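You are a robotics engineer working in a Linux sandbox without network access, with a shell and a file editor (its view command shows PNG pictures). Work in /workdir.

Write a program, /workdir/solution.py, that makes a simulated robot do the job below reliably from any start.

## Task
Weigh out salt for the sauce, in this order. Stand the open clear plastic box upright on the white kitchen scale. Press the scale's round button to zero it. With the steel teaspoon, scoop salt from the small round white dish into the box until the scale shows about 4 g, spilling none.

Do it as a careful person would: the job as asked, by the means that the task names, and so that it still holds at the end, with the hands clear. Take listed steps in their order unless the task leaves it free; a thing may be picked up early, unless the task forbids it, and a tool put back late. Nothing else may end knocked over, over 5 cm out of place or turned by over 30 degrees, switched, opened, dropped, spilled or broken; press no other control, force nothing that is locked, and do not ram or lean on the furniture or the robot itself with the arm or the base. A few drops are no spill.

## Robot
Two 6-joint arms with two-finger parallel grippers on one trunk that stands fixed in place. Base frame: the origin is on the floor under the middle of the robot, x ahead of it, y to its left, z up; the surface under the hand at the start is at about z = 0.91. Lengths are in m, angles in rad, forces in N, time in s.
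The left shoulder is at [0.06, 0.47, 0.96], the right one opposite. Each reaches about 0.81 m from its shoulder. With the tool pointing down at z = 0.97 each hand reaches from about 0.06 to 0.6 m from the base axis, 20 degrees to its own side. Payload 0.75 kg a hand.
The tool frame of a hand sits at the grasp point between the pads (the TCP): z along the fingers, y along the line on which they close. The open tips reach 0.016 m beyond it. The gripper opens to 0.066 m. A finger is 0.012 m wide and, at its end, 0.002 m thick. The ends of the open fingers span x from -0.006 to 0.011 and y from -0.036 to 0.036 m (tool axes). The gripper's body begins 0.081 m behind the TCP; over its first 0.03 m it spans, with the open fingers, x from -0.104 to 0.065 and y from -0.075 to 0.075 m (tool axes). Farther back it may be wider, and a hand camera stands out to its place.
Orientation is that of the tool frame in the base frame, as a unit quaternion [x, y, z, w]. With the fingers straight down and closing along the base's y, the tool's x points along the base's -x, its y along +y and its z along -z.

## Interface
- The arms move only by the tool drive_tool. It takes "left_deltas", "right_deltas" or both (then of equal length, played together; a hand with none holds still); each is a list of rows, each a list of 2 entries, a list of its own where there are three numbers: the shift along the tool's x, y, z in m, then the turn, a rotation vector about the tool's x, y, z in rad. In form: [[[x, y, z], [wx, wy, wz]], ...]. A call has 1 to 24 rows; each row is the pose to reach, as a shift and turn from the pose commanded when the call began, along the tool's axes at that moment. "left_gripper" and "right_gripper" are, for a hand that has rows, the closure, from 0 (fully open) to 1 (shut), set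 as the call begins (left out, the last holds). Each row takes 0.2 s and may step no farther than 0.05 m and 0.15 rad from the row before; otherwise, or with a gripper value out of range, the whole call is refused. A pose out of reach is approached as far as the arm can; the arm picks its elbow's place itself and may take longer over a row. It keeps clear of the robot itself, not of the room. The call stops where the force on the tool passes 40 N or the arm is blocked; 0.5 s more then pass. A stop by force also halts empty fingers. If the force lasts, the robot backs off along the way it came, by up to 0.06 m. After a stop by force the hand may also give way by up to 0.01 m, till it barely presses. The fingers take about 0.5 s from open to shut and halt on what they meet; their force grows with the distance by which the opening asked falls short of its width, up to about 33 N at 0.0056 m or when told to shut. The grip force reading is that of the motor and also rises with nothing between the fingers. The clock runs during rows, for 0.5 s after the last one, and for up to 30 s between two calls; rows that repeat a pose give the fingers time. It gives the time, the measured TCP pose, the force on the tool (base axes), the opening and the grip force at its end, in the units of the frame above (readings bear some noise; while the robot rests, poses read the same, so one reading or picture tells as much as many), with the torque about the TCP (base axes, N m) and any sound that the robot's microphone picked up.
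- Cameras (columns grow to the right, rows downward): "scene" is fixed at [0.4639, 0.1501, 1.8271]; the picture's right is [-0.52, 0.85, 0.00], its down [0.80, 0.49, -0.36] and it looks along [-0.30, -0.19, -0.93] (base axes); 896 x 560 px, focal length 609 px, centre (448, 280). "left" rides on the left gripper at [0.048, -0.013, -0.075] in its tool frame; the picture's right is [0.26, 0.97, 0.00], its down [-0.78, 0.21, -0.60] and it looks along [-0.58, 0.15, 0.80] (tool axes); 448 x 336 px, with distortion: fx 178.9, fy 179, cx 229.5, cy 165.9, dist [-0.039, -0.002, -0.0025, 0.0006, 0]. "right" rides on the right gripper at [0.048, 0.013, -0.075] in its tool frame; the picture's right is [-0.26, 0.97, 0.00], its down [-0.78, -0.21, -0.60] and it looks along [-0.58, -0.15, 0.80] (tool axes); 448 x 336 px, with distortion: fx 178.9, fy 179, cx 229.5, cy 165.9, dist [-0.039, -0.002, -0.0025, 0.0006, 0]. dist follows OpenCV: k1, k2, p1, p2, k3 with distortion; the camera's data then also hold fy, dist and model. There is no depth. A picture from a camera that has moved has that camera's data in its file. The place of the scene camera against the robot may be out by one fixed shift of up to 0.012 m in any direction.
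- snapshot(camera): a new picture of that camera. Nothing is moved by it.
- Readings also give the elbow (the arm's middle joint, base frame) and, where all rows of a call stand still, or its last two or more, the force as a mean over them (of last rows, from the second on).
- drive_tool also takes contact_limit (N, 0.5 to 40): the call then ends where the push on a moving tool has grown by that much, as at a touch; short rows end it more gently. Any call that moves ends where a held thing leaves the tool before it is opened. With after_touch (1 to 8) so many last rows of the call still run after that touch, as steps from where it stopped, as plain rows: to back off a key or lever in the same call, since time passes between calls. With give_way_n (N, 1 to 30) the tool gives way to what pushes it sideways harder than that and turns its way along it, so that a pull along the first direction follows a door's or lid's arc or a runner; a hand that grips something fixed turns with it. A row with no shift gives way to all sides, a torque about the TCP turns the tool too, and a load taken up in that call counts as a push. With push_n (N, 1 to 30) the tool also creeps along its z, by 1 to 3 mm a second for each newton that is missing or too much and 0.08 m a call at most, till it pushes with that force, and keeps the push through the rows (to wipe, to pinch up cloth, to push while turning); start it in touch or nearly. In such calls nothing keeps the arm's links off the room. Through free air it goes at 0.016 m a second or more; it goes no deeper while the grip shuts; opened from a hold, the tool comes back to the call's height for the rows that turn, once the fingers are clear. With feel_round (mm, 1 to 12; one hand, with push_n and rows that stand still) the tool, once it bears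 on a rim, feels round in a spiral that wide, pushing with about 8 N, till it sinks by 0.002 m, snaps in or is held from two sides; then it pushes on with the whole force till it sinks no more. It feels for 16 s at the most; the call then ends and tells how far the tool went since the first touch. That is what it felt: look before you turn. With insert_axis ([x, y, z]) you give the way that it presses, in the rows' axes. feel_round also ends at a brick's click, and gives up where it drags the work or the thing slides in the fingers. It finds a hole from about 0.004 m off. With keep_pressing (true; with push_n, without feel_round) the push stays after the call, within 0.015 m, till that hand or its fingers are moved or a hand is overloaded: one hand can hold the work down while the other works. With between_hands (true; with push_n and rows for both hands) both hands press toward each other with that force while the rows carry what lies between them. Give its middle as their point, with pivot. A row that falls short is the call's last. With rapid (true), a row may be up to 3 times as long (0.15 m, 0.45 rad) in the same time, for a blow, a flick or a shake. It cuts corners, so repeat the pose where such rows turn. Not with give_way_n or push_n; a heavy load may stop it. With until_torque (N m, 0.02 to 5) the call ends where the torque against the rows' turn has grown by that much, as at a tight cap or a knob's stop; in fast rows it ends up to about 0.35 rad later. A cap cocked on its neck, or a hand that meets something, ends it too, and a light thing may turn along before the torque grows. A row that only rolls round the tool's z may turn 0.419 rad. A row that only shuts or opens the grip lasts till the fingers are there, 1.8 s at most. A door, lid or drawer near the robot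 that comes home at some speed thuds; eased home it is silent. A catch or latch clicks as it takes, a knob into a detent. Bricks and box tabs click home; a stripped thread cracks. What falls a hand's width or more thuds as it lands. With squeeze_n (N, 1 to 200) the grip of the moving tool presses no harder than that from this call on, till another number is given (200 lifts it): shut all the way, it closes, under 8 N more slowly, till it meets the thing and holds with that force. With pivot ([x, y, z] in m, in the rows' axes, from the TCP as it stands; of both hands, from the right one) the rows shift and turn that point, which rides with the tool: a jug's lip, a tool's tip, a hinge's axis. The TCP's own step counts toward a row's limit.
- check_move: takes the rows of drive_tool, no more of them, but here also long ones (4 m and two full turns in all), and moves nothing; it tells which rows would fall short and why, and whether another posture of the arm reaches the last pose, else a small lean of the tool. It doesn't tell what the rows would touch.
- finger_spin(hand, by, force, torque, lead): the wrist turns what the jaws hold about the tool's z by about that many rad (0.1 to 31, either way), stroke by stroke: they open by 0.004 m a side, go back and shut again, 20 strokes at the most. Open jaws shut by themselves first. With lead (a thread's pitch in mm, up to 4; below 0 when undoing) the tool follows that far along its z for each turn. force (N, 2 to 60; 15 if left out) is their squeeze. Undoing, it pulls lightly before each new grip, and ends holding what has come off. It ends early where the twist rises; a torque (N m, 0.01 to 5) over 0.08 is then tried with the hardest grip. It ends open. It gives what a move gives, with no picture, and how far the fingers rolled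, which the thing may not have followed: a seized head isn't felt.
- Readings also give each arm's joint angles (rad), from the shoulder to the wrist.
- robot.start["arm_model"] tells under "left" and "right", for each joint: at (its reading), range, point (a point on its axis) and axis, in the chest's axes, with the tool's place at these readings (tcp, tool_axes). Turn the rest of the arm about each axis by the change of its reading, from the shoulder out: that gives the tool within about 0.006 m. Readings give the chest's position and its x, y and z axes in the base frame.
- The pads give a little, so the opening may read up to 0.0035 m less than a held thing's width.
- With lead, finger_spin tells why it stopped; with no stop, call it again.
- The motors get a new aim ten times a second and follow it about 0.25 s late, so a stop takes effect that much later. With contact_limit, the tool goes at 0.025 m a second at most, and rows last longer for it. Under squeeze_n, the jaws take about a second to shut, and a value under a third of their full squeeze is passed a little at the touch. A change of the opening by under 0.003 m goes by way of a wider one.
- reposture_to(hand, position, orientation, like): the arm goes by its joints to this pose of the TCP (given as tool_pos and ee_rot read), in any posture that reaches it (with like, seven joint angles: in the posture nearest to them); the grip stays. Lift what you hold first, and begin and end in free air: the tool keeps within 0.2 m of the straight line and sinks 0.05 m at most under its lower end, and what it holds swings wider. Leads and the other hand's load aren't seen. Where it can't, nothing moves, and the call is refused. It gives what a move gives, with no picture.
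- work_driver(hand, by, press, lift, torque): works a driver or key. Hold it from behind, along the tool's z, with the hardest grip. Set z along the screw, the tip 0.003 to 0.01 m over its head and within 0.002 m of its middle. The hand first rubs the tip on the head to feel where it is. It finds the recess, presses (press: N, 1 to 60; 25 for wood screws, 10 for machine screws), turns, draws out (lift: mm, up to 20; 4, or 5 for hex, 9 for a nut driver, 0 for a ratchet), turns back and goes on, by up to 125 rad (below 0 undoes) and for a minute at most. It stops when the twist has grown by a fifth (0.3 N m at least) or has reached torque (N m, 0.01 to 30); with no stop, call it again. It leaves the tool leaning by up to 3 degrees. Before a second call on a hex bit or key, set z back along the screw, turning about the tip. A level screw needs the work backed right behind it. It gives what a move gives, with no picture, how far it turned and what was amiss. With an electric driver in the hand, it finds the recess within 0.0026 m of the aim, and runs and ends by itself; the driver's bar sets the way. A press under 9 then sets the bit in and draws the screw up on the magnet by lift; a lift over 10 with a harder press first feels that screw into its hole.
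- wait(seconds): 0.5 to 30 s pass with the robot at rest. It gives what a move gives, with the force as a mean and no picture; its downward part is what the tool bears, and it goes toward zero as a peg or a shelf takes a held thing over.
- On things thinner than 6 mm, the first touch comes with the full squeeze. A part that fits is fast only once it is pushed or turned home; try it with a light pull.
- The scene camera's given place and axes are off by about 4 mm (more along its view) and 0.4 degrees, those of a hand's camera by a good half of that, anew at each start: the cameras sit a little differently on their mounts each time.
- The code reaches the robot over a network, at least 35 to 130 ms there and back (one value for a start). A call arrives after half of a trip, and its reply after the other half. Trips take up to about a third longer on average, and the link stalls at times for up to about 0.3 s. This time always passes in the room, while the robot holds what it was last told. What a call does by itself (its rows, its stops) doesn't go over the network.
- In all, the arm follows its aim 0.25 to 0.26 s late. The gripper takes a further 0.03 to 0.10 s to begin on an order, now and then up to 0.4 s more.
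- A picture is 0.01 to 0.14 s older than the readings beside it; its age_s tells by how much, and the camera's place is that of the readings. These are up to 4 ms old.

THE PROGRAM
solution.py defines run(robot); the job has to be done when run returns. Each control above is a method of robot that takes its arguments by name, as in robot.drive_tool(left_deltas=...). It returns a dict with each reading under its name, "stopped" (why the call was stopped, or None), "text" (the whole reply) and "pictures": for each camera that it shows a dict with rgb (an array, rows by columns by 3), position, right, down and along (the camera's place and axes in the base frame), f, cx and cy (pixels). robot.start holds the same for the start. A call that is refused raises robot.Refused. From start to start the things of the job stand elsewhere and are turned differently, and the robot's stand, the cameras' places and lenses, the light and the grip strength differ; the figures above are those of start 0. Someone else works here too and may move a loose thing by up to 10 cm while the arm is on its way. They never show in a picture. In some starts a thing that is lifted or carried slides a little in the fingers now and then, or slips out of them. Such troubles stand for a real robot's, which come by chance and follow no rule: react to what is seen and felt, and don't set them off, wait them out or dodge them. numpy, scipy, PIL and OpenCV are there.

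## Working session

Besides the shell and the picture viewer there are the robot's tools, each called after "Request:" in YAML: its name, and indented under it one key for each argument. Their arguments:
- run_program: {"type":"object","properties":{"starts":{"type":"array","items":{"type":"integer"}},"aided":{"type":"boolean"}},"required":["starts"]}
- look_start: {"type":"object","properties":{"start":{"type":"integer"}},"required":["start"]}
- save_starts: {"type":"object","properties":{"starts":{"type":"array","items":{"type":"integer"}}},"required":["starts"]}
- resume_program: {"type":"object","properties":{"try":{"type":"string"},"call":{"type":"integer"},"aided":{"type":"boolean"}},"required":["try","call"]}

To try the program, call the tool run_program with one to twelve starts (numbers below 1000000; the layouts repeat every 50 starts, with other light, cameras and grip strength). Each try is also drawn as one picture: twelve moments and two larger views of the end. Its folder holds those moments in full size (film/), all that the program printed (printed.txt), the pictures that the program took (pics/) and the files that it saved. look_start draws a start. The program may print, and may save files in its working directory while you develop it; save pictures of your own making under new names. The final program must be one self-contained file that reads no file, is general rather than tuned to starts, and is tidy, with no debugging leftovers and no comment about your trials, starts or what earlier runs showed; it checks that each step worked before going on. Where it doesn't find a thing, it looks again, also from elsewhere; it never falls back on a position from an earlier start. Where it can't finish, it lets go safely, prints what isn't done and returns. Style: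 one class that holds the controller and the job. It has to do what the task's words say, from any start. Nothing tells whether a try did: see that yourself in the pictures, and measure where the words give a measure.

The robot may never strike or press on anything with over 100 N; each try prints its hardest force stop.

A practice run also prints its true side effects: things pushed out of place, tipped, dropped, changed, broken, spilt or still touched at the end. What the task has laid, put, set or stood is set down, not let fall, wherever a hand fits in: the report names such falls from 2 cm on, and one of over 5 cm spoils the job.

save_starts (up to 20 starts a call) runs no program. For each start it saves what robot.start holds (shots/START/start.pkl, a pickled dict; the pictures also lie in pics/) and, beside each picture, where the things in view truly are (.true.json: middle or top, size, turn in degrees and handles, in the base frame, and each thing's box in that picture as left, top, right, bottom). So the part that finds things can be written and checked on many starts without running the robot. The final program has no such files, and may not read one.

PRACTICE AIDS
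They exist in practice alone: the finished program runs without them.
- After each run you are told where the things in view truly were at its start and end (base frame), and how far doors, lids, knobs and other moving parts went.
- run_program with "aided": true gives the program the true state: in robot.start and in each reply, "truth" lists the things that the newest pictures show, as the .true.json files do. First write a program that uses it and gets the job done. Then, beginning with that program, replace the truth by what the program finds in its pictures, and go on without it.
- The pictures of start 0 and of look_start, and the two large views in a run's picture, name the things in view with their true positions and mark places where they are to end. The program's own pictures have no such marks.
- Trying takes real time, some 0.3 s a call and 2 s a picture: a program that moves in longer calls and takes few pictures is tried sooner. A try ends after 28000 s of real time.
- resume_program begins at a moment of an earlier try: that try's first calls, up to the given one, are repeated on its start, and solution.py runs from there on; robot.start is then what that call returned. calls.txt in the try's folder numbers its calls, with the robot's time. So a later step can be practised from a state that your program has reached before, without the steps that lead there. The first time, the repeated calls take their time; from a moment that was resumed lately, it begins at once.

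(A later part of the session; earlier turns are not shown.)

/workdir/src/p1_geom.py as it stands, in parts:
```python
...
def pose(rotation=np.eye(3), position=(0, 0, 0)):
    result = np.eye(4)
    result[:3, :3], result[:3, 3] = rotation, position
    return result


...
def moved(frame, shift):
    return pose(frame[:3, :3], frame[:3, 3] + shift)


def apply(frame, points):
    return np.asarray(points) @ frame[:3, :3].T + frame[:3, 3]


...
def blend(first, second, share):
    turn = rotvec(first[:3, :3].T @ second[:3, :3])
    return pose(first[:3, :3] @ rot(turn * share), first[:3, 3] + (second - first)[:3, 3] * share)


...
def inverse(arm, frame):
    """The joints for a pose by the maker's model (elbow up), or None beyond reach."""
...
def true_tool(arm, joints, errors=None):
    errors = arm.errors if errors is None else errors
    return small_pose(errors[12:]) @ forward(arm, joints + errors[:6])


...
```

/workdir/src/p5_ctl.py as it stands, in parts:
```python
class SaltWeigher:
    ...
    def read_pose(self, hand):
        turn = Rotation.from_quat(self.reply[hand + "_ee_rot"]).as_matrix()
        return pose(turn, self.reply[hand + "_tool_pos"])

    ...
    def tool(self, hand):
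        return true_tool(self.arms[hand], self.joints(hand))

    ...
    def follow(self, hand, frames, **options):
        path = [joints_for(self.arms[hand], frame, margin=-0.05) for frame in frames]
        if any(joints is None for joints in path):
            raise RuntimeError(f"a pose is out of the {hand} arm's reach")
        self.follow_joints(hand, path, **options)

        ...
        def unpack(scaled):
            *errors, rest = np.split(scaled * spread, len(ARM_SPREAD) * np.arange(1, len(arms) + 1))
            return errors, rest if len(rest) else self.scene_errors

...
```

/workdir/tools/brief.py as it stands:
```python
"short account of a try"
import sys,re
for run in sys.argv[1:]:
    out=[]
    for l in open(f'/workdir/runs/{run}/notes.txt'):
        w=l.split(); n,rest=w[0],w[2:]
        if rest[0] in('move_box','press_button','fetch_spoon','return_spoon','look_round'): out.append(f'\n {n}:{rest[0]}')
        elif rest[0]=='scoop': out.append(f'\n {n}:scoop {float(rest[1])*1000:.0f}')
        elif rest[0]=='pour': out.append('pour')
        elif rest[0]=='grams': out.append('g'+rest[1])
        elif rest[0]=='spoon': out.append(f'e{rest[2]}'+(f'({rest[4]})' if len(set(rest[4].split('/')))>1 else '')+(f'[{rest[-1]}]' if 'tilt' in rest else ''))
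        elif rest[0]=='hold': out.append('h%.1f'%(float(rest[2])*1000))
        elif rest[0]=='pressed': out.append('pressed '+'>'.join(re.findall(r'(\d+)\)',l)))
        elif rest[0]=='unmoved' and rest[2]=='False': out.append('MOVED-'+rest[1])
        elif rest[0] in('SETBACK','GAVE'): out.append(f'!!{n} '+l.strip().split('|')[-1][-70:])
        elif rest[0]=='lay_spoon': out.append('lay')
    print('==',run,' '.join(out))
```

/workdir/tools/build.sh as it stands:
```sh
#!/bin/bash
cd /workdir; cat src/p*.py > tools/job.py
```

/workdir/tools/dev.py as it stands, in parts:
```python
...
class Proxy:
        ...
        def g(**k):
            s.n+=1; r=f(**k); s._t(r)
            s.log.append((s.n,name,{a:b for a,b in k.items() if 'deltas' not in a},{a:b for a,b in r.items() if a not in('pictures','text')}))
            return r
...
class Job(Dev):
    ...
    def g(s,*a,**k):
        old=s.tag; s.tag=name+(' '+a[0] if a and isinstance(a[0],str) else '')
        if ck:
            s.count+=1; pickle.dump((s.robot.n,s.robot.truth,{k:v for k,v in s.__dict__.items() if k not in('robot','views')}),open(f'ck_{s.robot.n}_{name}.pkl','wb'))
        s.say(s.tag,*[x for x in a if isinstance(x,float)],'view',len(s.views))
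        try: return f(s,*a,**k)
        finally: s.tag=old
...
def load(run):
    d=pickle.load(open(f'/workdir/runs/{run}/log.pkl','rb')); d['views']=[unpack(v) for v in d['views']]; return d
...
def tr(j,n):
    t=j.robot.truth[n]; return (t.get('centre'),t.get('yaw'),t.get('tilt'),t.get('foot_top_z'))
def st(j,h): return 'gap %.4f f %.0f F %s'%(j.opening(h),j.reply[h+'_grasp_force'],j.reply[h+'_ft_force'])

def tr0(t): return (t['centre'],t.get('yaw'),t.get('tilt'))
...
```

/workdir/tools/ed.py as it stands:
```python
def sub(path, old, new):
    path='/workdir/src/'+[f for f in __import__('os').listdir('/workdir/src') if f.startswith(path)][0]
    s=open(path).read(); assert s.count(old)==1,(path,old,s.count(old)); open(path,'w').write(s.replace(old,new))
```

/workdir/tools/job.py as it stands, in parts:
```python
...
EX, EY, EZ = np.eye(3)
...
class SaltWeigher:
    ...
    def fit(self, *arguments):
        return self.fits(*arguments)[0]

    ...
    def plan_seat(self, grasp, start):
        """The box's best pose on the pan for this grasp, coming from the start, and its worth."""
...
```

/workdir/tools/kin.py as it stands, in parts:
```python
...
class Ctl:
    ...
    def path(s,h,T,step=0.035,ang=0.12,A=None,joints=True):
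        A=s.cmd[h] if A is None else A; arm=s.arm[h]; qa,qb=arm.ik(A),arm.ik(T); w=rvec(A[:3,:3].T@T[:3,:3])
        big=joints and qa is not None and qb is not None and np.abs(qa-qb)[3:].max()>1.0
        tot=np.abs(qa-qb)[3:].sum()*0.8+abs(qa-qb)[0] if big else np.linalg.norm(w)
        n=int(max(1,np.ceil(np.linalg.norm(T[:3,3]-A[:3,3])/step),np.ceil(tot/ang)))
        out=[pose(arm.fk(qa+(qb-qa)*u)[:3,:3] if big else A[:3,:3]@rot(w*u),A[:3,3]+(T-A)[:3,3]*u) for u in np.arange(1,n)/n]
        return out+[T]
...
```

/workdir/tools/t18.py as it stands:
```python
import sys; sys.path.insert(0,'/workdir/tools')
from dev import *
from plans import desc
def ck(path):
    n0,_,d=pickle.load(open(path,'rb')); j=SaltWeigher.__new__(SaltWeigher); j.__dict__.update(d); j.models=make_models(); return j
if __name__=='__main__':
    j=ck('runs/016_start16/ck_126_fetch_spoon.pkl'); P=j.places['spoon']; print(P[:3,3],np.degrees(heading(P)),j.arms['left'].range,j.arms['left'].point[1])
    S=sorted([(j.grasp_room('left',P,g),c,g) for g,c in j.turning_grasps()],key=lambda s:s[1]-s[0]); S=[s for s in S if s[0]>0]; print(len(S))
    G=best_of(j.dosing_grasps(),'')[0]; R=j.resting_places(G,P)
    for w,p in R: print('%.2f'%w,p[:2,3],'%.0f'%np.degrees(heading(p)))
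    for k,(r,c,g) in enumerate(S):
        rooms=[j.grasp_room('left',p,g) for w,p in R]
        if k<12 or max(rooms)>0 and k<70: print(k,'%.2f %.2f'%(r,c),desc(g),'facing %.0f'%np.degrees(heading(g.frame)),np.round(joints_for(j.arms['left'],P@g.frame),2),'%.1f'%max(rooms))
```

```bash
cd /workdir && python3 - <<'EOF'
import sys; sys.path.insert(0,'tools')
from ed import sub
sub('p5','''                    if fit.lead > 0:
''','''                    if fit.lead > -0.03 * attempt:
''')
sub('p7','''                self.spoon_grip = blend(self.spoon_grip, held.frame, 0.5)
''','''                self.spoon_ready, self.spoon_grip = False, blend(self.spoon_grip, held.frame, 0.5)
''')
EOF
tools/build.sh; timeout 550 python3 tools/plans.py 2 | cut -c1-150 | awk '{print}' | sed 's/ box 1.0 G3//' | cut -c1-120
```

```text
 0 w0.9 al-26 ln40 rl0 op30 steep 40 pour h-1.10 p32 s-1 room 0.8 arms 37 45 21 4s
 1 w0.8 al-26 ln45 rl0 op30 steep 40 pour h-1.25 p32 s-1 room 0.7 arms 50 66 29 4s
 2 w0.9 al-26 ln45 rl0 op30 steep 40 pour h-1.25 p32 s-1 room 0.7 arms 50 66 29 3s
 3 w0.7 box 0.6 G3 al-26 ln45 rl0 op30 TURN al-26 ln-17 rl-11 op18 0.3 d0.07 a67 steep 40 pour h-0.98 p25 s-1 room 0.6 a
 4 w0.8 al-26 ln45 rl0 op30 steep 40 pour h-1.25 p32 s-1 room 0.7 arms 50 66 29 3s
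 5 w0.9 al-26 ln40 rl0 op30 steep 40 pour h-1.10 p32 s-1 room 0.8 arms 37 45 21 4s
 6 w0.8 al-26 ln45 rl0 op30 TURN al-26 ln-34 rl0 op18 0.8 d0.12 a112 steep 40 pour h-1.25 p32 s-1 room 0.8 arms 50 66 29
 7 w0.7 box 0.8 G3 al-26 ln45 rl0 op30 steep 40 pour h-1.35 p32 s-1 room 1.0 arms 54 74 34 4s
 8 w0.8 al-26 ln45 rl0 op30 TURN al-26 ln-17 rl0 op30 0.5 d0.07 a179 steep 40 pour h-1.19 p25 s-1 room 0.8 arms 59 64 40
 9 w0.8 al-26 ln40 rl0 op30 steep 40 pour h-1.10 p32 s-1 room 0.7 arms 37 45 21 4s
10 w0.8 al-26 ln40 rl0 op30 steep 40 pour h-1.10 p32 s-1 room 0.8 arms 37 45 21 3s
11 w0.9 al-26 ln40 rl0 op30 steep 40 pour h-1.10 p32 s-1 room 0.7 arms 37 45 21 3s
12 w1.0 al-26 ln45 rl0 op30 TURN al-26 ln0 rl0 op30 1.0 d0.06 a46 steep 40 pour h-1.25 p32 s-1 room 0.8 arms 50 66 29 4s
13 w0.9 al-26 ln45 rl0 op30 steep 40 pour h-1.14 p25 s-1 room 0.9 arms 54 58 38 3s
14 w0.9 al-26 ln40 rl0 op30 steep 40 pour h-1.10 p32 s-1 room 0.8 arms 37 45 21 4s
15 w0.9 al-26 ln45 rl0 op30 steep 40 pour h-1.14 p25 s-1 room 0.9 arms 53 58 38 2s
16 w0.8 al-26 ln45 rl0 op30 TURN al-26 ln-34 rl0 op18 0.7 d0.11 a85 steep 40 pour h-1.35 p32 s-1 room 1.0 arms 54 74 34 
17 w1.0 al-26 ln49 rl0 op30 steep 36 pour h-1.08 p25 s-1 room 0.8 arms 51 56 38 2s
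18 w0.8 al-26 ln45 rl0 op30 TURN al-26 ln0 rl0 op30 1.0 d0.02 a128 steep 40 pour h-0.98 p25 s-1 room 0.5 arms 32 37 29 3
19 w0.9 al-26 ln45 rl0 op30 steep 40 pour h-1.25 p32 s-1 room 0.8 arms 50 66 29 3s
20 w0.8 al-26 ln45 rl0 op30 TURN al-26 ln0 rl0 op30 1.0 d0.03 a43 steep 40 pour h-1.35 p32 s-1 room 1.0 arms 54 74 34 4s
21 w0.8 al-26 ln45 rl0 op30 steep 40 pour h-1.13 p32 s-1 room 0.9 arms 45 57 24 3s
22 w0.9 al-26 ln45 rl0 op30 steep 40 pour h-1.35 p32 s-1 room 1.0 arms 54 74 34 3s
23 w0.8 al-26 ln40 rl0 op30 steep 40 pour h-1.10 p32 s-1 room 0.7 arms 37 45 21 4s
24 w0.9 al-26 ln45 rl0 op30 steep 40 pour h-1.14 p25 s-1 room 0.9 arms 53 58 38 3s
25 w0.8 al-26 ln45 rl0 op30 steep 40 pour h-1.08 p25 s-1 room 0.4 arms 45 50 34 2s
26 w0.7 al-26 ln40 rl0 op30 steep 40 pour h-0.98 p32 s-1 room 0.8 arms 25 30 14 4s
27 w0.8 al-26 ln40 rl0 op30 steep 40 pour h-1.10 p32 s-1 room 0.7 arms 37 45 21 3s
28 w0.8 al-26 ln45 rl0 op30 TURN al-26 ln17 rl0 op30 1.0 d0.04 a109 steep 40 pour h-1.14 p25 s-1 room 0.8 arms 53 58 38 
29 w0.6 al-26 ln45 rl0 op30 TURN al-26 ln0 rl0 op30 0.6 d0.06 a87 steep 40 pour h-1.13 p18 s-1 room 0.7 arms 51 56 42 3s
30 w1.0 al-26 ln45 rl0 op30 TURN al-26 ln0 rl0 op30 0.9 d0.15 a92 steep 40 pour h-1.25 p32 s-1 room 0.8 arms 50 66 29 4s
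31 w0.9 al-26 ln45 rl0 op30 steep 40 pour h-1.08 p25 s-1 room 0.4 arms 45 50 34 2s
32 w0.9 al-26 ln40 rl0 op30 steep 40 pour h-1.10 p32 s-1 room 0.7 arms 37 45 21 3s
33 w0.9 al-26 ln45 rl0 op30 steep 40 pour h-1.25 p32 s-1 room 0.7 arms 50 66 29 3s
34 w0.8 al-26 ln45 rl0 op30 steep 40 pour h-1.25 p32 s-1 room 0.8 arms 50 66 29 3s
```

Request:
run_program:
  starts: [16,25,56,12,20,23,29,31]
  aided: true

```text
start 16: the program ran to its end; ended at 552 s after 289 calls; force stops 0; side effects: none; picture: runs/017_start16/film.png
truly, at the start (base frame, m): food box middle [0.437, -0.243, 0.94], turned 158.0 degrees; kitchen scale pan top [0.418, 0.02, 0.928], turned -90.0 degrees; kitchen scale tare button middle [0.314, -0.035, 0.929], slid to -0.0 (shut 0.0, open 0.002); teaspoon middle [0.442, 0.299, 0.917], turned -180.0 degrees; salt dish middle [0.479, 0.213, 0.933], turned -68.0 degrees; kitchen scale middle [0.4, 0.02, 0.919], turned -90.0 degrees; top sink unit drawer middle [0.475, -0.03, 0.788], slid to 0.0 (shut 0.0, open 0.475); dish brush middle [0.648, -0.08, 0.93], turned -85.0 degrees
truly, at the end (base frame, m): food box middle [0.418, 0.021, 0.958], turned 91.0 degrees; kitchen scale pan top [0.418, 0.02, 0.928], turned -90.0 degrees; kitchen scale tare button middle [0.314, -0.035, 0.929], slid to -0.0 (shut 0.0, open 0.002); teaspoon middle [0.441, 0.3, 0.917], turned -180.0 degrees; salt dish middle [0.479, 0.213, 0.933], turned -68.0 degrees
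truly, parts that move: kitchen scale tare button slides from 0 (shut) to 2 (open) mm: -0 at the start, -0 to 2 on the way, -0 at the end; top sink unit drawer slides from 0 (shut) to 475 (open) mm: 0 at the start, 0 to 0 on the way, 0 at the end; tap lever turns from 0 (shut) to 40 (open) degrees: 0 at the start, 0 to 0 on the way, 0 at the end; tap spout turns from 0 (shut) to 60 (open) degrees: 0 at the start, 0 to 0 on the way, 0 at the end
The scale shows 4 g.

start 25: the program ran to its end; ended at 473 s after 247 calls; force stops 0; side effects: none; picture: runs/017_start25/film.png
truly, at the start (base frame, m): food box middle [0.446, -0.266, 0.94], turned 149.0 degrees; kitchen scale pan top [0.468, -0.08, 0.928], turned -90.0 degrees; kitchen scale tare button middle [0.364, -0.135, 0.929], slid to -0.0 (shut 0.0, open 0.002); teaspoon middle [0.306, 0.169, 0.917], turned -92.0 degrees; salt dish middle [0.49, 0.081, 0.933], turned -11.0 degrees; kitchen scale middle [0.45, -0.08, 0.919], turned -90.0 degrees; tap spout middle [0.75, 0.525, 1.182], turned to 0.0 degrees (shut 0.0, open 60.0); top sink unit drawer middle [0.525, -0.13, 0.788], slid to 0.0 (shut 0.0, open 0.475)
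truly, at the end (base frame, m): food box middle [0.467, -0.083, 0.958], turned 90.0 degrees; kitchen scale pan top [0.468, -0.08, 0.928], turned -90.0 degrees; kitchen scale tare button middle [0.364, -0.135, 0.929], slid to -0.0 (shut 0.0, open 0.002); teaspoon middle [0.307, 0.172, 0.917], turned -92.0 degrees; salt dish middle [0.49, 0.081, 0.933], turned -11.0 degrees
truly, parts that move: kitchen scale tare button slides from 0 (shut) to 2 (open) mm: -0 at the start, -0 to 1.6 on the way, -0 at the end; tap spout turns from 0 (shut) to 60 (open) degrees: 0 at the start, 0 to 0 on the way, 0 at the end; top sink unit drawer slides from 0 (shut) to 475 (open) mm: 0 at the start, 0 to 0 on the way, 0 at the end
Trying again: the box was moved
The scale shows 4 g.

start 56: the program ran to its end; ended at 494 s after 248 calls; force stops 0; side effects: none; picture: runs/017_start56/film.png
truly, at the start (base frame, m): food box middle [0.453, -0.277, 0.94], turned -31.0 degrees; kitchen scale pan top [0.418, -0.03, 0.928], turned -90.0 degrees; kitchen scale tare button middle [0.314, -0.085, 0.929], slid to -0.0 (shut 0.0, open 0.002); teaspoon middle [0.291, 0.149, 0.917], turned 110.0 degrees; salt dish middle [0.387, 0.142, 0.933], turned 88.0 degrees; kitchen scale middle [0.4, -0.03, 0.919], turned -90.0 degrees; top sink unit drawer middle [0.475, -0.08, 0.788], slid to 0.0 (shut 0.0, open 0.475)
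truly, at the end (base frame, m): food box middle [0.418, -0.03, 0.958], turned -90.0 degrees; kitchen scale pan top [0.418, -0.03, 0.928], turned -90.0 degrees; kitchen scale tare button middle [0.314, -0.085, 0.929], slid to -0.0 (shut 0.0, open 0.002); teaspoon middle [0.289, 0.149, 0.917], turned 110.0 degrees; salt dish middle [0.387, 0.142, 0.933], turned 88.0 degrees
truly, parts that move: kitchen scale tare button slides from 0 (shut) to 2 (open) mm: -0 at the start, -0 to 0.8 on the way, -0 at the end; top sink unit drawer slides from 0 (shut) to 475 (open) mm: 0 at the start, 0 to 0 on the way, 0 at the end; tap lever turns from 0 (shut) to 40 (open) degrees: 0 at the start, 0 to 0 on the way, 0 at the end; tap spout turns from 0 (shut) to 60 (open) degrees: 0 at the start, 0 to 0 on the way, 0 at the end
The scale shows 4 g.

start 12: the program ran to its end; ended at 662 s after 355 calls; force stops 0; side effects: none; picture: runs/017_start12/film.png
truly, at the start (base frame, m): food box middle [0.396, -0.24, 0.94], turned 81.0 degrees; kitchen scale pan top [0.418, -0.03, 0.928], turned -90.0 degrees; kitchen scale tare button middle [0.314, -0.085, 0.929], slid to -0.0 (shut 0.0, open 0.002); teaspoon middle [0.386, 0.245, 0.917], turned -32.0 degrees; salt dish middle [0.464, 0.126, 0.933], turned 80.0 degrees; kitchen scale middle [0.4, -0.03, 0.919], turned -90.0 degrees; top sink unit drawer middle [0.475, -0.08, 0.788], slid to 0.0 (shut 0.0, open 0.475)
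truly, at the end (base frame, m): food box middle [0.415, -0.029, 0.958], turned 90.0 degrees; kitchen scale pan top [0.418, -0.03, 0.928], turned -90.0 degrees; kitchen scale tare button middle [0.314, -0.085, 0.929], slid to -0.0 (shut 0.0, open 0.002); teaspoon middle [0.386, 0.245, 0.917], turned -32.0 degrees; salt dish middle [0.464, 0.126, 0.933], turned 80.0 degrees; tap spout middle [0.7, 0.575, 1.182], turned to 0.0 degrees (shut 0.0, open 60.0)
truly, parts that move: kitchen scale tare button slides from 0 (shut) to 2 (open) mm: -0 at the start, -0 to 1.6 on the way, -0 at the end; top sink unit drawer slides from 0 (shut) to 475 (open) mm: 0 at the start, 0 to 0 on the way, 0 at the end; tap spout turns from 0 (shut) to 60 (open) degrees: 0 at the start, 0 to 0 on the way, 0 at the end; tap lever turns from 0 (shut) to 40 (open) degrees: 0 at the start, 0 to 0 on the way, 0 at the end
Trying again: the box was moved
The scale shows 4 g.

start 20: the program ran to its end; ended at 588 s after 314 calls; force stops 0; side effects: none; picture: runs/017_start20/film.png
truly, at the start (base frame, m): food box middle [0.462, -0.143, 0.94], turned -169.0 degrees; kitchen scale pan top [0.418, 0.02, 0.928], turned -90.0 degrees; kitchen scale tare button middle [0.314, -0.035, 0.929], slid to -0.0 (shut 0.0, open 0.002); teaspoon middle [0.324, 0.287, 0.917], turned -31.0 degrees; salt dish middle [0.494, 0.197, 0.933], turned -116.0 degrees; kitchen scale middle [0.4, 0.02, 0.919], turned -90.0 degrees; top sink unit drawer middle [0.475, -0.03, 0.788], slid to 0.0 (shut 0.0, open 0.475); dish brush middle [0.648, -0.08, 0.93], turned -85.0 degrees
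truly, at the end (base frame, m): food box middle [0.414, 0.023, 0.958], turned -89.0 degrees; kitchen scale pan top [0.418, 0.02, 0.928], turned -90.0 degrees; kitchen scale tare button middle [0.314, -0.035, 0.929], slid to -0.0 (shut 0.0, open 0.002); teaspoon middle [0.323, 0.287, 0.917], turned -31.0 degrees; salt dish middle [0.494, 0.197, 0.933], turned -115.0 degrees
truly, parts that move: kitchen scale tare button slides from 0 (shut) to 2 (open) mm: -0 at the start, -0 to 0.9 on the way, -0 at the end; top sink unit drawer slides from 0 (shut) to 475 (open) mm: 0 at the start, 0 to 0 on the way, 0 at the end; second sink unit drawer slides from 0 (shut) to 475 (open) mm: 0 at the start, 0 to 0 on the way, 0 at the end; tap lever turns from 0 (shut) to 40 (open) degrees: 0 at the start, 0 to 0 on the way, 0 at the end
Trying again: the spoon has shifted in the fingers
The scale shows 4 g.

start 23: the program ran to its end; ended at 745 s after 386 calls; force stops 0; side effects: none; picture: runs/017_start23/film.png
truly, at the start (base frame, m): food box middle [0.468, -0.281, 0.94], turned 4.0 degrees; kitchen scale pan top [0.418, -0.03, 0.928], turned -90.0 degrees; kitchen scale tare button middle [0.314, -0.085, 0.929], slid to -0.0 (shut 0.0, open 0.002); teaspoon middle [0.443, 0.235, 0.917], turned -21.0 degrees; salt dish middle [0.323, 0.12, 0.933], turned 176.0 degrees; kitchen scale middle [0.4, -0.03, 0.919], turned -90.0 degrees; dish brush middle [0.648, -0.13, 0.93], turned -85.0 degrees
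truly, at the end (base frame, m): food box middle [0.418, -0.028, 0.958], turned 89.0 degrees; kitchen scale pan top [0.418, -0.03, 0.928], turned -90.0 degrees; kitchen scale tare button middle [0.314, -0.085, 0.929], slid to -0.0 (shut 0.0, open 0.002); teaspoon middle [0.49, 0.207, 0.917], turned -22.0 degrees; salt dish middle [0.323, 0.12, 0.933], turned 176.0 degrees
truly, parts that move: kitchen scale tare button slides from 0 (shut) to 2 (open) mm: -0 at the start, -0 to 1.8 on the way, -0 at the end; tap lever turns from 0 (shut) to 40 (open) degrees: 0 at the start, 0 to 0 on the way, 0 at the end; tap spout turns from 0 (shut) to 60 (open) degrees: 0 at the start, 0 to 0 on the way, 0 at the end
Trying again: the spoon was moved
Trying again: the box was moved
Trying again: the box was moved
The scale shows 4 g.

start 29: the program ran to its end; ended at 219 s after 85 calls; force stops 0; side effects: scale was pushed out of place; picture: runs/017_start29/film.png
truly, at the start (base frame, m): food box middle [0.406, -0.276, 0.94], turned 133.0 degrees; kitchen scale pan top [0.518, -0.03, 0.928], turned -90.0 degrees; kitchen scale tare button middle [0.414, -0.085, 0.929], slid to -0.0 (shut 0.0, open 0.002); teaspoon middle [0.528, 0.252, 0.917], turned -174.0 degrees; salt dish middle [0.42, 0.156, 0.933], turned -35.0 degrees; kitchen scale middle [0.5, -0.03, 0.919], turned -90.0 degrees
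truly, at the end (base frame, m): food box middle [0.407, -0.273, 0.94], turned 133.0 degrees; kitchen scale pan top [0.536, 0.068, 0.928], turned -87.0 degrees; kitchen scale tare button middle [0.435, 0.007, 0.929], slid to -0.0 (shut 0.0, open 0.002); teaspoon middle [0.528, 0.252, 0.917], turned -174.0 degrees; salt dish middle [0.416, 0.188, 0.933], turned -41.0 degrees
truly, parts that move: kitchen scale tare button slides from 0 (shut) to 2 (open) mm: -0 at the start, -0 to -0 on the way, -0 at the end; top sink unit drawer slides from 0 (shut) to 475 (open) mm: 0 at the start, 0 to 0 on the way, 0 at the end; second sink unit drawer slides from 0 (shut) to 475 (open) mm: 0 at the start, 0 to 0 on the way, 0 at the end
Trying again: the scale was moved
Not done (the scale is out of reach): standing the box on the scale, zeroing the scale, weighing out the salt

start 31: the program ran to its end; ended at 529 s after 291 calls; force stops 0; side effects: none; picture: runs/017_start31/film.png
truly, at the start (base frame, m): food box middle [0.332, -0.284, 0.94], turned 64.0 degrees; kitchen scale pan top [0.468, -0.08, 0.928], turned -90.0 degrees; kitchen scale tare button middle [0.364, -0.135, 0.929], slid to -0.0 (shut 0.0, open 0.002); teaspoon middle [0.3, 0.19, 0.917], turned -95.0 degrees; salt dish middle [0.493, 0.086, 0.933], turned 97.0 degrees; kitchen scale middle [0.45, -0.08, 0.919], turned -90.0 degrees; tap spout middle [0.75, 0.525, 1.182], turned to 0.0 degrees (shut 0.0, open 60.0); top sink unit drawer middle [0.525, -0.13, 0.788], slid to 0.0 (shut 0.0, open 0.475); dish brush middle [0.698, -0.18, 0.93], turned -85.0 degrees
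truly, at the end (base frame, m): food box middle [0.468, -0.078, 0.958], turned 90.0 degrees; kitchen scale pan top [0.468, -0.08, 0.928], turned -90.0 degrees; kitchen scale tare button middle [0.364, -0.135, 0.929], slid to -0.0 (shut 0.0, open 0.002); teaspoon middle [0.304, 0.189, 0.917], turned -95.0 degrees; salt dish middle [0.493, 0.086, 0.933], turned 97.0 degrees
truly, parts that move: kitchen scale tare button slides from 0 (shut) to 2 (open) mm: -0 at the start, -0 to 1.5 on the way, -0 at the end; tap spout turns from 0 (shut) to 60 (open) degrees: 0 at the start, 0 to 0 on the way, 0 at the end; top sink unit drawer slides from 0 (shut) to 475 (open) mm: 0 at the start, 0 to 0 on the way, 0 at the end; second sink unit drawer slides from 0 (shut) to 475 (open) mm: 0 at the start, 0 to 0 on the way, 0 at the end; tap lever turns from 0 (shut) to 40 (open) degrees: 0 at the start, 0 to 0 on the way, 0 at the end
Trying again: the box was moved
The scale shows 4 g.
```

```bash
cd /workdir; python3 tools/brief.py $(ls runs | grep ^017) | sed -E 's/(g[0-9]+ )\1+/\1/g' | cut -c1-260; awk '$1>=33' runs/017_start29/notes.txt | cut -c1-170 | head -50
```

```text
== 017_start12 
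 33:move_box MOVED-box !!50  RuntimeError: the box was moved 
 50:move_box h2.2 h2.6 h2.6 g80 
 94:press_button g0 
 113:fetch_spoon pressed 0>0 h6.5 h6.5 lay h6.5 
 141:fetch_spoon pressed 5>0 h6.5 h6.5 g0 
 167:scoop 15 e0.6[16/15] e1.8[29/29] e-2.7[5/5] e-3.3[4/1] pour g0 e-3.3[5/0] g0 g2 g3 
 214:scoop 11 e-2.7[17/15] e-1.8[30/29] e-2.4[4/1] e-2.7[4/1] pour g3 e-2.7[4/0] g3 
 259:scoop 12 e-2.7[16/14] e-2.1[30/28] e-4.5[4/3] e-4.5[4/1] pour g3 e-4.5[4/0] g3 g4 
 308:return_spoon lay h6.5 pressed 5>0 h6.1 h6.1 lay h6.1 
 341:return_spoon g4 g4
== 017_start16 
 33:move_box h3.0 h2.9 h2.8 g80 
 73:press_button g0 
 95:fetch_spoon pressed 0>0 h6.5 h6.5 lay h6.5 
 123:fetch_spoon pressed 0>0 h6.6 h6.6 g0 
 151:scoop 15 e0.9(6.5/6.6)[20/15] e1.5(6.5/6.6)[33/29] e-3.0(6.5/6.6)[2/4] e-2.4(6.4/6.6)[5/2] pour g0 e-2.4(6.4/6.6)[3/0] g0 g2 g3 
 197:scoop 11 e-2.1(6.4/6.6)[19/15] e-1.5(6.4/6.6)[32/28] e-3.9(6.4/6.6)[2/3] e-4.2(6.4/6.6)[4/1] pour g3 e-4.8(6.4/6.6)[4/1] g3 g4 
 234:return_spoon lay h6.3 pressed 0>0 h6.6 h6.5 lay h6.5 
 275:return_spoon g4 g4
== 017_start20 
 33:move_box h2.4 h2.4 h2.4 g80 
 70:press_button g0 
 93:fetch_spoon pressed 0>5 h6.4 h6.4 g0 
 120:scoop 15 e1.2[16/16] e0.9[28/28] e-21.9[6/20] !!133  RuntimeError: the spoon has shifted in the fingers g0 
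 150:fetch_spoon lay h6.4 pressed 5>0 h6.4 h6.4 g0 
 183:scoop 15 e0.9[15/15] e1.5[28/28] e-3.3[4/4] e-3.3[1/0] pour g0 e-2.4[2/1] g0 g3 g2 g3 
 229:scoop 11 e-2.7[15/14] e-2.1[28/28] e-4.5[2/2] e-3.6[2/1] pour g3 e-3.9[2/0] g3 g4 
 267:return_spoon lay h6.4 pressed 5>0 h6.3 h6.3 lay h6.3 
 300:return_spoon g4 g4
== 017_start23 
 33:move_box h3.4 h3.0 h3.0 g80 
 74:press_button g0 
 96:fetch_spoon MOVED-spoon !!106  RuntimeError: the spoon was moved 
 107:fetch_spoon pressed 5>5 h6.6 h6.6 lay h6.6 
 139:fetch_spoon pressed 5>5 h6.4 h6.4 g0 
 170:scoop 15 e0.9[15/15] e1.8[28/29] e-0.9[4/4] e-1.5[3/2] pour MOVED-box 
 190:move_box g0 !!203  RuntimeError: the box was moved g0 
 206:scoop 15 e-0.3[17/16] e0.6[29/29] e-1.8[3/3] e-1.8[2/0] pour g0 e-0.3[2/2] g0 g2 
 251:scoop 13 e-1.2[14/13] e0.0[28/28] e-1.2[2/2] e-1.8[2/1] pour MOVED-box 
 274:move_box g2 !!287  RuntimeError: the box was moved g2 
 290:scoop 13 e-0.9(6.3/6.4)[17/16] e-0.9(6.3/6.4)[29/28] e-3.0(6.3/6.4)[2/2] e-3.0(6.3/6.4)[2/1] pour g2 e-1.8(6.3/6.4)[3/1] g2 g3 g4 
 336:return_spoon lay h6.3 pressed 0>5 h6.7 h6.7 lay h6.7 
 372:return_spoon g4 g4
== 017_start25 
 33:move_box MOVED-box !!51  RuntimeError: the box was moved 
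 51:move_box h2.6 h2.8 h2.8 g80 
 93:press_button g0 
 117:fetch_spoon pressed 0>0 h6.7 h6.7 g0 
 144:scoop 15 e0.3(6.5/6.7)[16/18] e0.3(6.5/6.7)[27/28] e-5.4(6.5/6.7)[8/5] e-5.4(6.5/6.7)[3/1] pour g0 e-5.7(6.5/6.7)[3/0] g0 g3 
 191:scoop 11 e-5.1(6.5/6.7)[12/15] e-4.5(6.5/6.7)[25/29] e-5.4(6.4/6.7)[2/0] e-5.1(6.4/6.7)[2/0] pour g3 e-5.7(6.4/6.7)[2/0] g3 g4 
 229:return_spoon lay h6.4 g4 g4
== 017_start29 
 33:move_box h4.1 h3.4 h4.9 MOVED-scale !!59  RuntimeError: the scale was moved 
 59:move_box !!72  LookupError: the scale is out of reach
== 017_start31 
 33:move_box MOVED-box !!49  RuntimeError: the box was moved 
 49:move_box h2.6 h2.6 h2.6 g80 
 83:press_button g0 
 102:fetch_spoon pressed 0>0 h6.8 h6.8 g0 
 130:scoop 15 e0.9[16/16] e2.4[29/30] e-4.2[7/6] e-4.2[2/1] pour g0 e-4.2[2/1] g0 g2 g3 
 177:scoop 11 e-4.5[13/14] e-3.3[26/29] e-5.1[3/2] e-4.8[2/0] pour g3 e-5.1[2/0] g3 
 222:scoop 12 e-4.8[14/15] e-3.6[27/28] e-4.5[3/1] e-4.8[2/1] pour g3 e-5.4[2/0] g3 g4 
 271:return_spoon lay h6.8 g4 g4
== 017_start56 
 33:move_box h2.7 h2.9 h2.9 g80 
 69:press_button g0 
 91:fetch_spoon pressed 0>0 h6.6 h6.6 lay h6.6 
 118:fetch_spoon pressed 0>5 h6.8 h6.8 g0 
 149:scoop 15 e-0.6[16/14] e0.3[30/28] e-3.6(6.7/6.8)[5/4] e-3.6(6.7/6.8)[5/0] pour g0 e-3.6(6.7/6.8)[5/1] g0 g3 g2 g3 g4 
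 198:return_spoon lay h6.7 pressed 5>0 h6.7 h6.7 lay h6.7 
 234:return_spoon g4 g4
  33   100s     fit scale 0.42 score 0.89 seen 1.00 [ 0.5034 -0.0268  0.91  ] 1 ([0.5, -0.03, 0.919], -90.0, 0)
  33   100s     fit box 0.42 score 0.94 seen 1.00 [ 0.4105 -0.2733  0.91  ] -47 ([0.406, -0.276, 0.94], 133.0, 0)
  33   100s     fit box 0.07 score 0.26 seen 1.00 [ 0.5849 -0.0774  0.928 ] -33 ([0.406, -0.276, 0.94], 133.0, 0)
  33   100s     fit dish 0.42 score 0.88 seen 1.00 [0.4221 0.1585 0.91  ] 3 ([0.42, 0.156, 0.933], -35.0, 0)
  33   100s     fit spoon 0.42 score 0.91 seen 1.00 [0.5306 0.2556 0.91  ] -173 ([0.528, 0.252, 0.917], -174.0, 0)
  33   100s move_box view 13
  33   100s find scale view 13
  38   121s     fit scale 0.016 score 0.88 seen 0.88 [ 0.5036 -0.027   0.91  ] 0 ([0.5, -0.03, 0.919], -90.0, 0)
  38   121s find box view 16
  43   130s     fit box 0.016 score 0.90 seen 1.00 [ 0.4103 -0.2735  0.91  ] -47 ([0.406, -0.276, 0.94], 133.0, 0)
  43   130s take right view 19
  50   144s     fit box 0.002 score 0.87 seen 1.00 [ 0.4114 -0.2743  0.91  ] -47 ([0.406, -0.276, 0.94], 133.0, 0)
  50   144s     fit box 0.1 score 0.87 seen 1.00 [ 0.4114 -0.2743  0.91  ] -47 ([0.406, -0.276, 0.94], 133.0, 0)
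  50   144s   unmoved box True view 21
  55   153s   hold gap 0.0041 f 33 F [-1.1, 0.5, 0.1]
  56   155s   hold gap 0.0034 f 33 F [5.5, 2.1, -0.8]
  57   159s   hold gap 0.0049 f 33 F [-9.1, -6.2, -4.5]
  59   159s     fit scale 0.002 score 0.03 seen 0.78 [ 0.5073 -0.0236  0.91  ] -0 ([0.518, 0.067, 0.919], -87.0, 0)
  59   159s     fit scale 0.1 score 0.81 seen 1.00 [0.5204 0.0695 0.91  ] 4 ([0.518, 0.067, 0.919], -87.0, 0)
  59   159s   unmoved scale False view 23
  59   159s SETBACK workdir/tools/job.py", line 1275, in keep_trying |     if step(): |        ~~~~^^ |   File "/workdir/tools/dev.py", line 82, in g |     try: return f(
  59   159s move_box view 23
  59   159s find scale view 23
  65   173s     fit scale 0.016 score 0.17 seen 0.87 [ 0.5202 -0.0138  0.91  ] -4 ([0.518, 0.067, 0.919], -87.0, 0)
  65   173s     fit scale 0.016 score 0.17 seen 0.76 [ 0.5035 -0.0201  0.91  ] 3 ([0.518, 0.067, 0.919], -87.0, 0)
  67   179s     fit scale 0.42 score 0.87 seen 1.00 [0.5208 0.07   0.91  ] 4 ([0.518, 0.067, 0.919], -87.0, 0)
  72   188s     fit scale 0.016 score 0.90 seen 0.96 [0.5207 0.07   0.91  ] 4 ([0.518, 0.067, 0.919], -87.0, 0)
  72   188s GAVE UP Traceback (most recent call last): |   File "/workdir/tools/job.py", line 1275, in keep_trying |     if step(): |        ~~~~^^ |   File "/workdir/too
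  72   188s clear_hands view 30
  75   200s set_down right view 30
```

View /workdir/runs/017_start29/film.png

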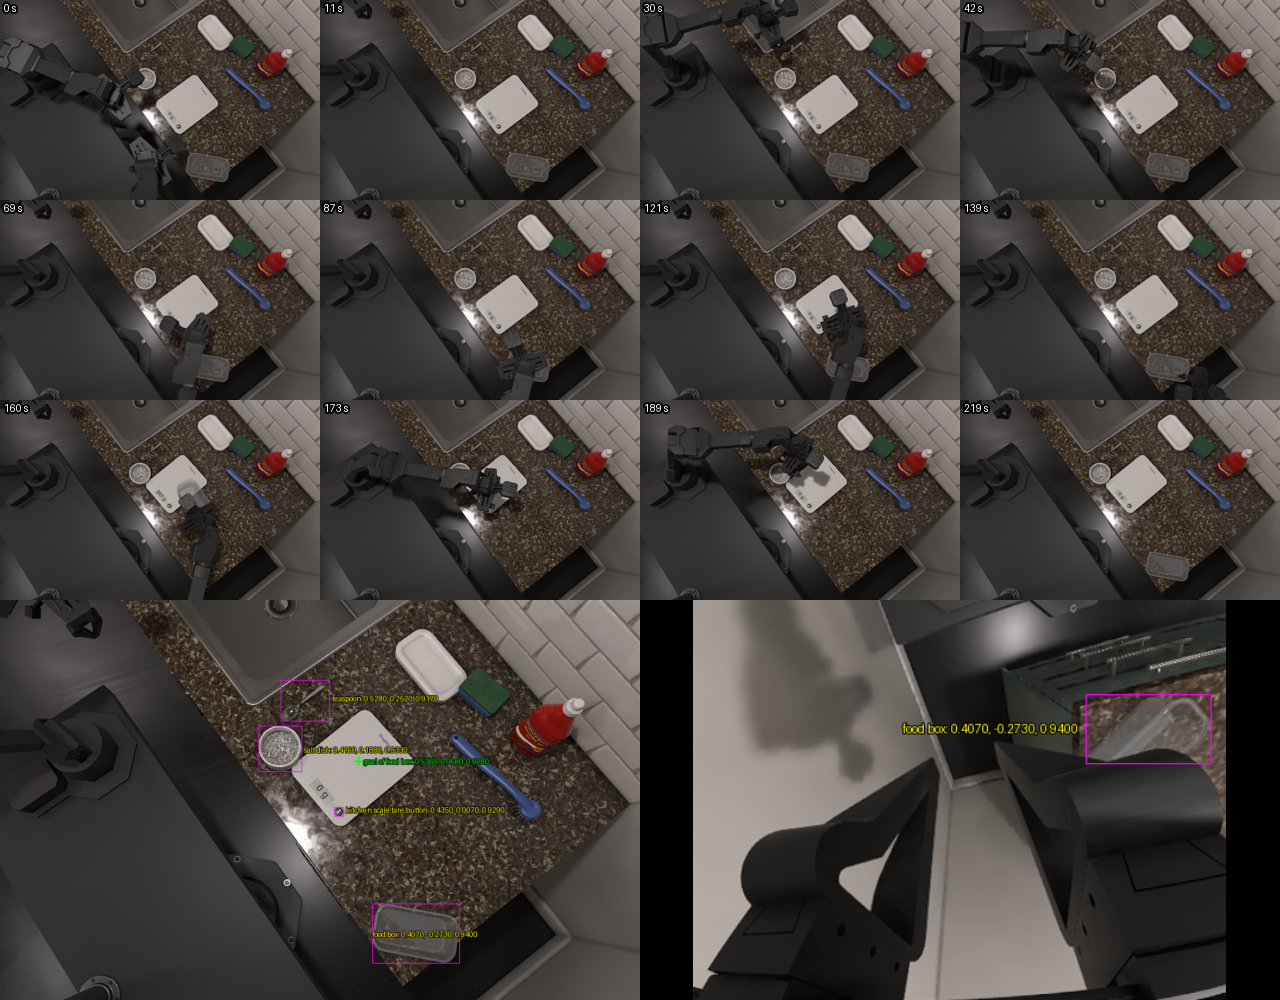

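```bash
cd /workdir && python3 - <<'EOF'
import sys; sys.path.insert(0,'tools')
from t18 import *
d=pickle.load(open('runs/017_start29/log.pkl','rb')); arm=d['arms']['right']
j=ck('runs/017_start29/ck_59_move_box.pkl'); g=j.arms['right'].held; print(np.round(g.frame,3), apply(g.frame,FINGER_END))
for n,name,k,r in d['log']:
    if 47<=n<=60 and 't' in r:
        T=true_tool(arm,inverse(arm,pose(Rotation.from_quat(r['right_ee_rot']).as_matrix(),r['right_tool_pos'])))
        t={x['name']:x for x in r.get('truth') or []}
        print(n,name,r['t'],np.round((T@inv(g.frame))[:3,3],3),r['right_finger_gap'],r['right_ft_force'],np.round(r['right_joint angles'],2)[JOINTS],tr0(t['food box']) if 'food box' in t else '', tr0(t['kitchen scale']) if 'kitchen scale' in t else '')
V=[unpack(v) for v in d['views'] if 48<v.n<=65 and v.camera!='scene']
cv2.imwrite('tmp/a.png',np.hstack([(255*(v.rgb/255)**.7).astype(np.uint8)[...,::-1] for v in V]))
EOF
```

```text
[[ 0.878 -0.    -0.479  0.033]
 [ 0.053 -0.994  0.096 -0.039]
 [-0.477 -0.11  -0.872  0.042]
 [ 0.     0.     0.     1.   ]] [ 0.03   -0.0375  0.027 ]
47 drive_tool 142.1 [ 0.411 -0.274  0.957] 0.0299 [-1.2, -0.2, -3.7] [ 0.14  0.17  1.64  0.5   1.58 -2.26] ([0.406, -0.276, 0.94], 133.0, 0) ([0.5, -0.03, 0.919], -90.0, 0)
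48 drive_tool 143.5 [ 0.41  -0.273  0.957] 0.0299 [-1.5, -1.2, -1.7] [ 0.14  0.17  1.64  0.5   1.58 -2.26] ([0.406, -0.276, 0.94], 133.0, 0) ([0.5, -0.03, 0.919], -90.0, 0)
51 drive_tool 146.7 [ 0.41  -0.272  0.915] 0.0299 [-0.4, 1.2, -0.8] [ 0.14  0.22  1.73  0.51  1.46 -2.32] ([0.406, -0.276, 0.94], 133.0, 0) ([0.5, -0.03, 0.919], -90.0, 0)
52 drive_tool 147.9 [ 0.41  -0.272  0.915] 0.0299 [-0.4, 2.0, -1.2] [ 0.14  0.22  1.73  0.5   1.46 -2.32] ([0.406, -0.276, 0.94], 133.0, 0) ([0.5, -0.03, 0.919], -90.0, 0)
53 drive_tool 149.1 [ 0.41  -0.273  0.915] 0.0299 [6.1, 1.4, 2.0] [ 0.14  0.22  1.73  0.5   1.46 -2.32] ([0.406, -0.276, 0.94], 133.0, 0) ([0.5, -0.03, 0.919], -90.0, 0)
54 drive_tool 150.6 [ 0.411 -0.273  0.907] 0.0299 [-2.4, -1.4, -3.3] [ 0.14  0.22  1.74  0.5   1.44 -2.33] ([0.406, -0.276, 0.94], 133.0, 0) ([0.5, -0.03, 0.919], -90.0, 0)
55 drive_tool 152.6 [ 0.411 -0.273  0.908] 0.0041 [-1.1, 0.5, 0.1] [ 0.14  0.22  1.74  0.5   1.44 -2.33] ([0.41, -0.276, 0.941], 129.0, 1) ([0.5, -0.03, 0.919], -90.0, 0)
56 drive_tool 154.6 [ 0.41  -0.274  0.953] 0.0034 [5.5, 2.1, -0.8] [ 0.14  0.18  1.64  0.5   1.58 -2.26] ([0.41, -0.277, 0.986], 129.0, 3) ([0.5, -0.03, 0.919], -90.0, 0)
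57 drive_tool 159.3 [ 0.522 -0.026  0.961] 0.0049 [-9.1, -6.2, -4.5] [ 0.65  0.56  1.03  0.38  1.2  -1.  ] ([0.52, -0.038, 0.973], 83.0, 12) ([0.518, 0.067, 0.919], -87.0, 0)
60 drive_tool 165.4 [ 0.264 -0.544  1.113] 0.0048 [-2.6, 1.1, -2.2] [-0.23 -0.45  1.64  0.04  1.98 -0.2 ] ([0.255, -0.547, 1.127], -7.0, 41) 
```

View /workdir/tmp/a.png

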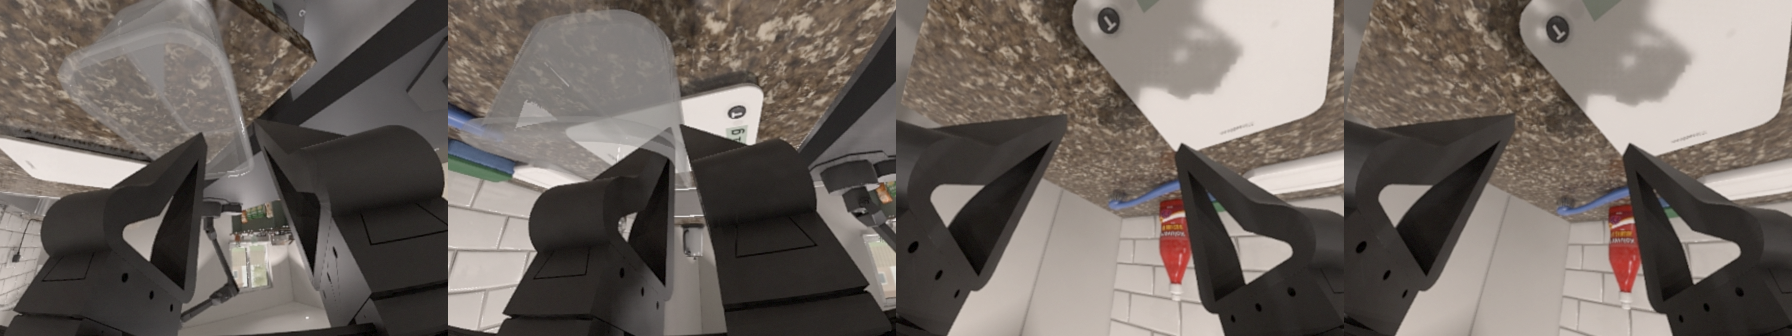

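```bash
cd /workdir && cp solution.py tools/wrapper.py && cat > solution.py <<'EOF'
import sys; sys.path.insert(0,'/workdir/tools')
from dev import *
def run(robot):
    j=Job(robot,'/workdir/runs/017_start29/ck_59_move_box.pkl'); arm=j.arms['right']; j.reply=robot.start; arm.command=j.read_pose('right')
    worth,seat=j.plan_seat(arm.held,j.tool('right')@inv(arm.held.frame)); above=moved(seat@arm.held.frame,EZ*.032); start=j.tool('right'); print(worth)
    for k in range(1,11):
        j.follow('right',[blend(start,above,(k-.5)/10),blend(start,above,k/10)])
        print(k,j.reply['t'],np.round((j.tool('right')@inv(arm.held.frame))[:3,3],3),st(j,'right'),tr(j,'food box')[:3],tr(j,'kitchen scale')[:2])
EOF
```

```text
(no output)
```

Request:
resume_program:
  try: "017_start29"
  call: 56
  aided: true

```text
start 29: the program ran to its end; ended at 169 s after 10 calls; force stops 0; side effects: food box is still touched; picture: runs/018_start29/film.png
truly, at the start (base frame, m): food box middle [0.406, -0.276, 0.94], turned 133.0 degrees; kitchen scale pan top [0.518, -0.03, 0.928], turned -90.0 degrees; kitchen scale tare button middle [0.414, -0.085, 0.929], slid to -0.0 (shut 0.0, open 0.002); teaspoon middle [0.528, 0.252, 0.917], turned -174.0 degrees; salt dish middle [0.42, 0.156, 0.933], turned -35.0 degrees; kitchen scale middle [0.5, -0.03, 0.919], turned -90.0 degrees
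truly, at the end (base frame, m): food box middle [0.523, -0.041, 0.974], turned 80.0 degrees; kitchen scale tare button middle [0.414, -0.085, 0.929], slid to -0.0 (shut 0.0, open 0.002); teaspoon middle [0.528, 0.252, 0.917], turned -174.0 degrees; salt dish middle [0.42, 0.156, 0.933], turned -35.0 degrees; kitchen scale middle [0.5, -0.03, 0.919], turned -90.0 degrees; top sink unit drawer middle [0.575, -0.08, 0.788], slid to 0.0 (shut 0.0, open 0.475); dish brush middle [0.748, -0.13, 0.93], turned -85.0 degrees; second sink unit drawer middle [0.575, -0.08, 0.642], slid to 0.0 (shut 0.0, open 0.475); washing-up liquid middle [0.858, -0.11, 1.022], turned -90.0 degrees; sponge middle [0.848, 0.029, 0.926]; lid middle [0.8, 0.15, 0.919], turned -90.0 degrees
truly, parts that move: kitchen scale tare button slides from 0 (shut) to 2 (open) mm: -0 at the start, -0 to -0 on the way, -0 at the end; top sink unit drawer slides from 0 (shut) to 475 (open) mm: 0 at the start, 0 to 0 on the way, 0 at the end; second sink unit drawer slides from 0 (shut) to 475 (open) mm: 0 at the start, 0 to 0 on the way, 0 at the end
0.8742196122057743
1 156.1 [ 0.424 -0.249  0.96 ] gap 0.0034 f 34 F [8.3, 0.3, 2.5] ([0.423, -0.253, 0.992], 124.0, 2) ([0.5, -0.03, 0.919], -90.0)
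2 157.5 [ 0.434 -0.222  0.958] gap 0.0054 f 33 F [-1.6, -1.4, -3.9] ([0.438, -0.231, 0.974], 114.0, 12) ([0.5, -0.03, 0.919], -90.0)
3 158.9 [ 0.447 -0.198  0.956] gap 0.0054 f 32 F [7.2, 1.6, 0.7] ([0.451, -0.207, 0.972], 110.0, 12) ([0.5, -0.03, 0.919], -90.0)
4 160.3 [ 0.458 -0.173  0.956] gap 0.0054 f 33 F [0.8, -0.2, -4.3] ([0.461, -0.184, 0.972], 106.0, 12) ([0.5, -0.03, 0.919], -90.0)
5 161.8 [ 0.468 -0.15   0.956] gap 0.0054 f 32 F [-3.9, -1.6, -3.5] ([0.471, -0.161, 0.972], 102.0, 12) ([0.5, -0.03, 0.919], -90.0)
6 163.2 [ 0.478 -0.124  0.957] gap 0.0054 f 33 F [-9.7, -5.7, -7.5] ([0.48, -0.135, 0.973], 97.0, 12) ([0.5, -0.03, 0.919], -90.0)
7 164.7 [ 0.49  -0.101  0.956] gap 0.0054 f 34 F [-5.7, -3.7, -4.5] ([0.492, -0.113, 0.972], 93.0, 12) ([0.5, -0.03, 0.919], -90.0)
8 166.1 [ 0.502 -0.075  0.958] gap 0.0054 f 32 F [1.4, -0.2, -2.3] ([0.504, -0.087, 0.974], 89.0, 12) ([0.5, -0.03, 0.919], -90.0)
9 167.5 [ 0.513 -0.049  0.958] gap 0.0054 f 34 F [9.0, 6.0, 2.1] ([0.514, -0.062, 0.974], 85.0, 12) ([0.5, -0.03, 0.919], -90.0)
10 168.9 [ 0.522 -0.028  0.958] gap 0.0054 f 33 F [6.2, 4.1, 2.3] ([0.523, -0.041, 0.974], 80.0, 12) ([0.5, -0.03, 0.919], -90.0)
```

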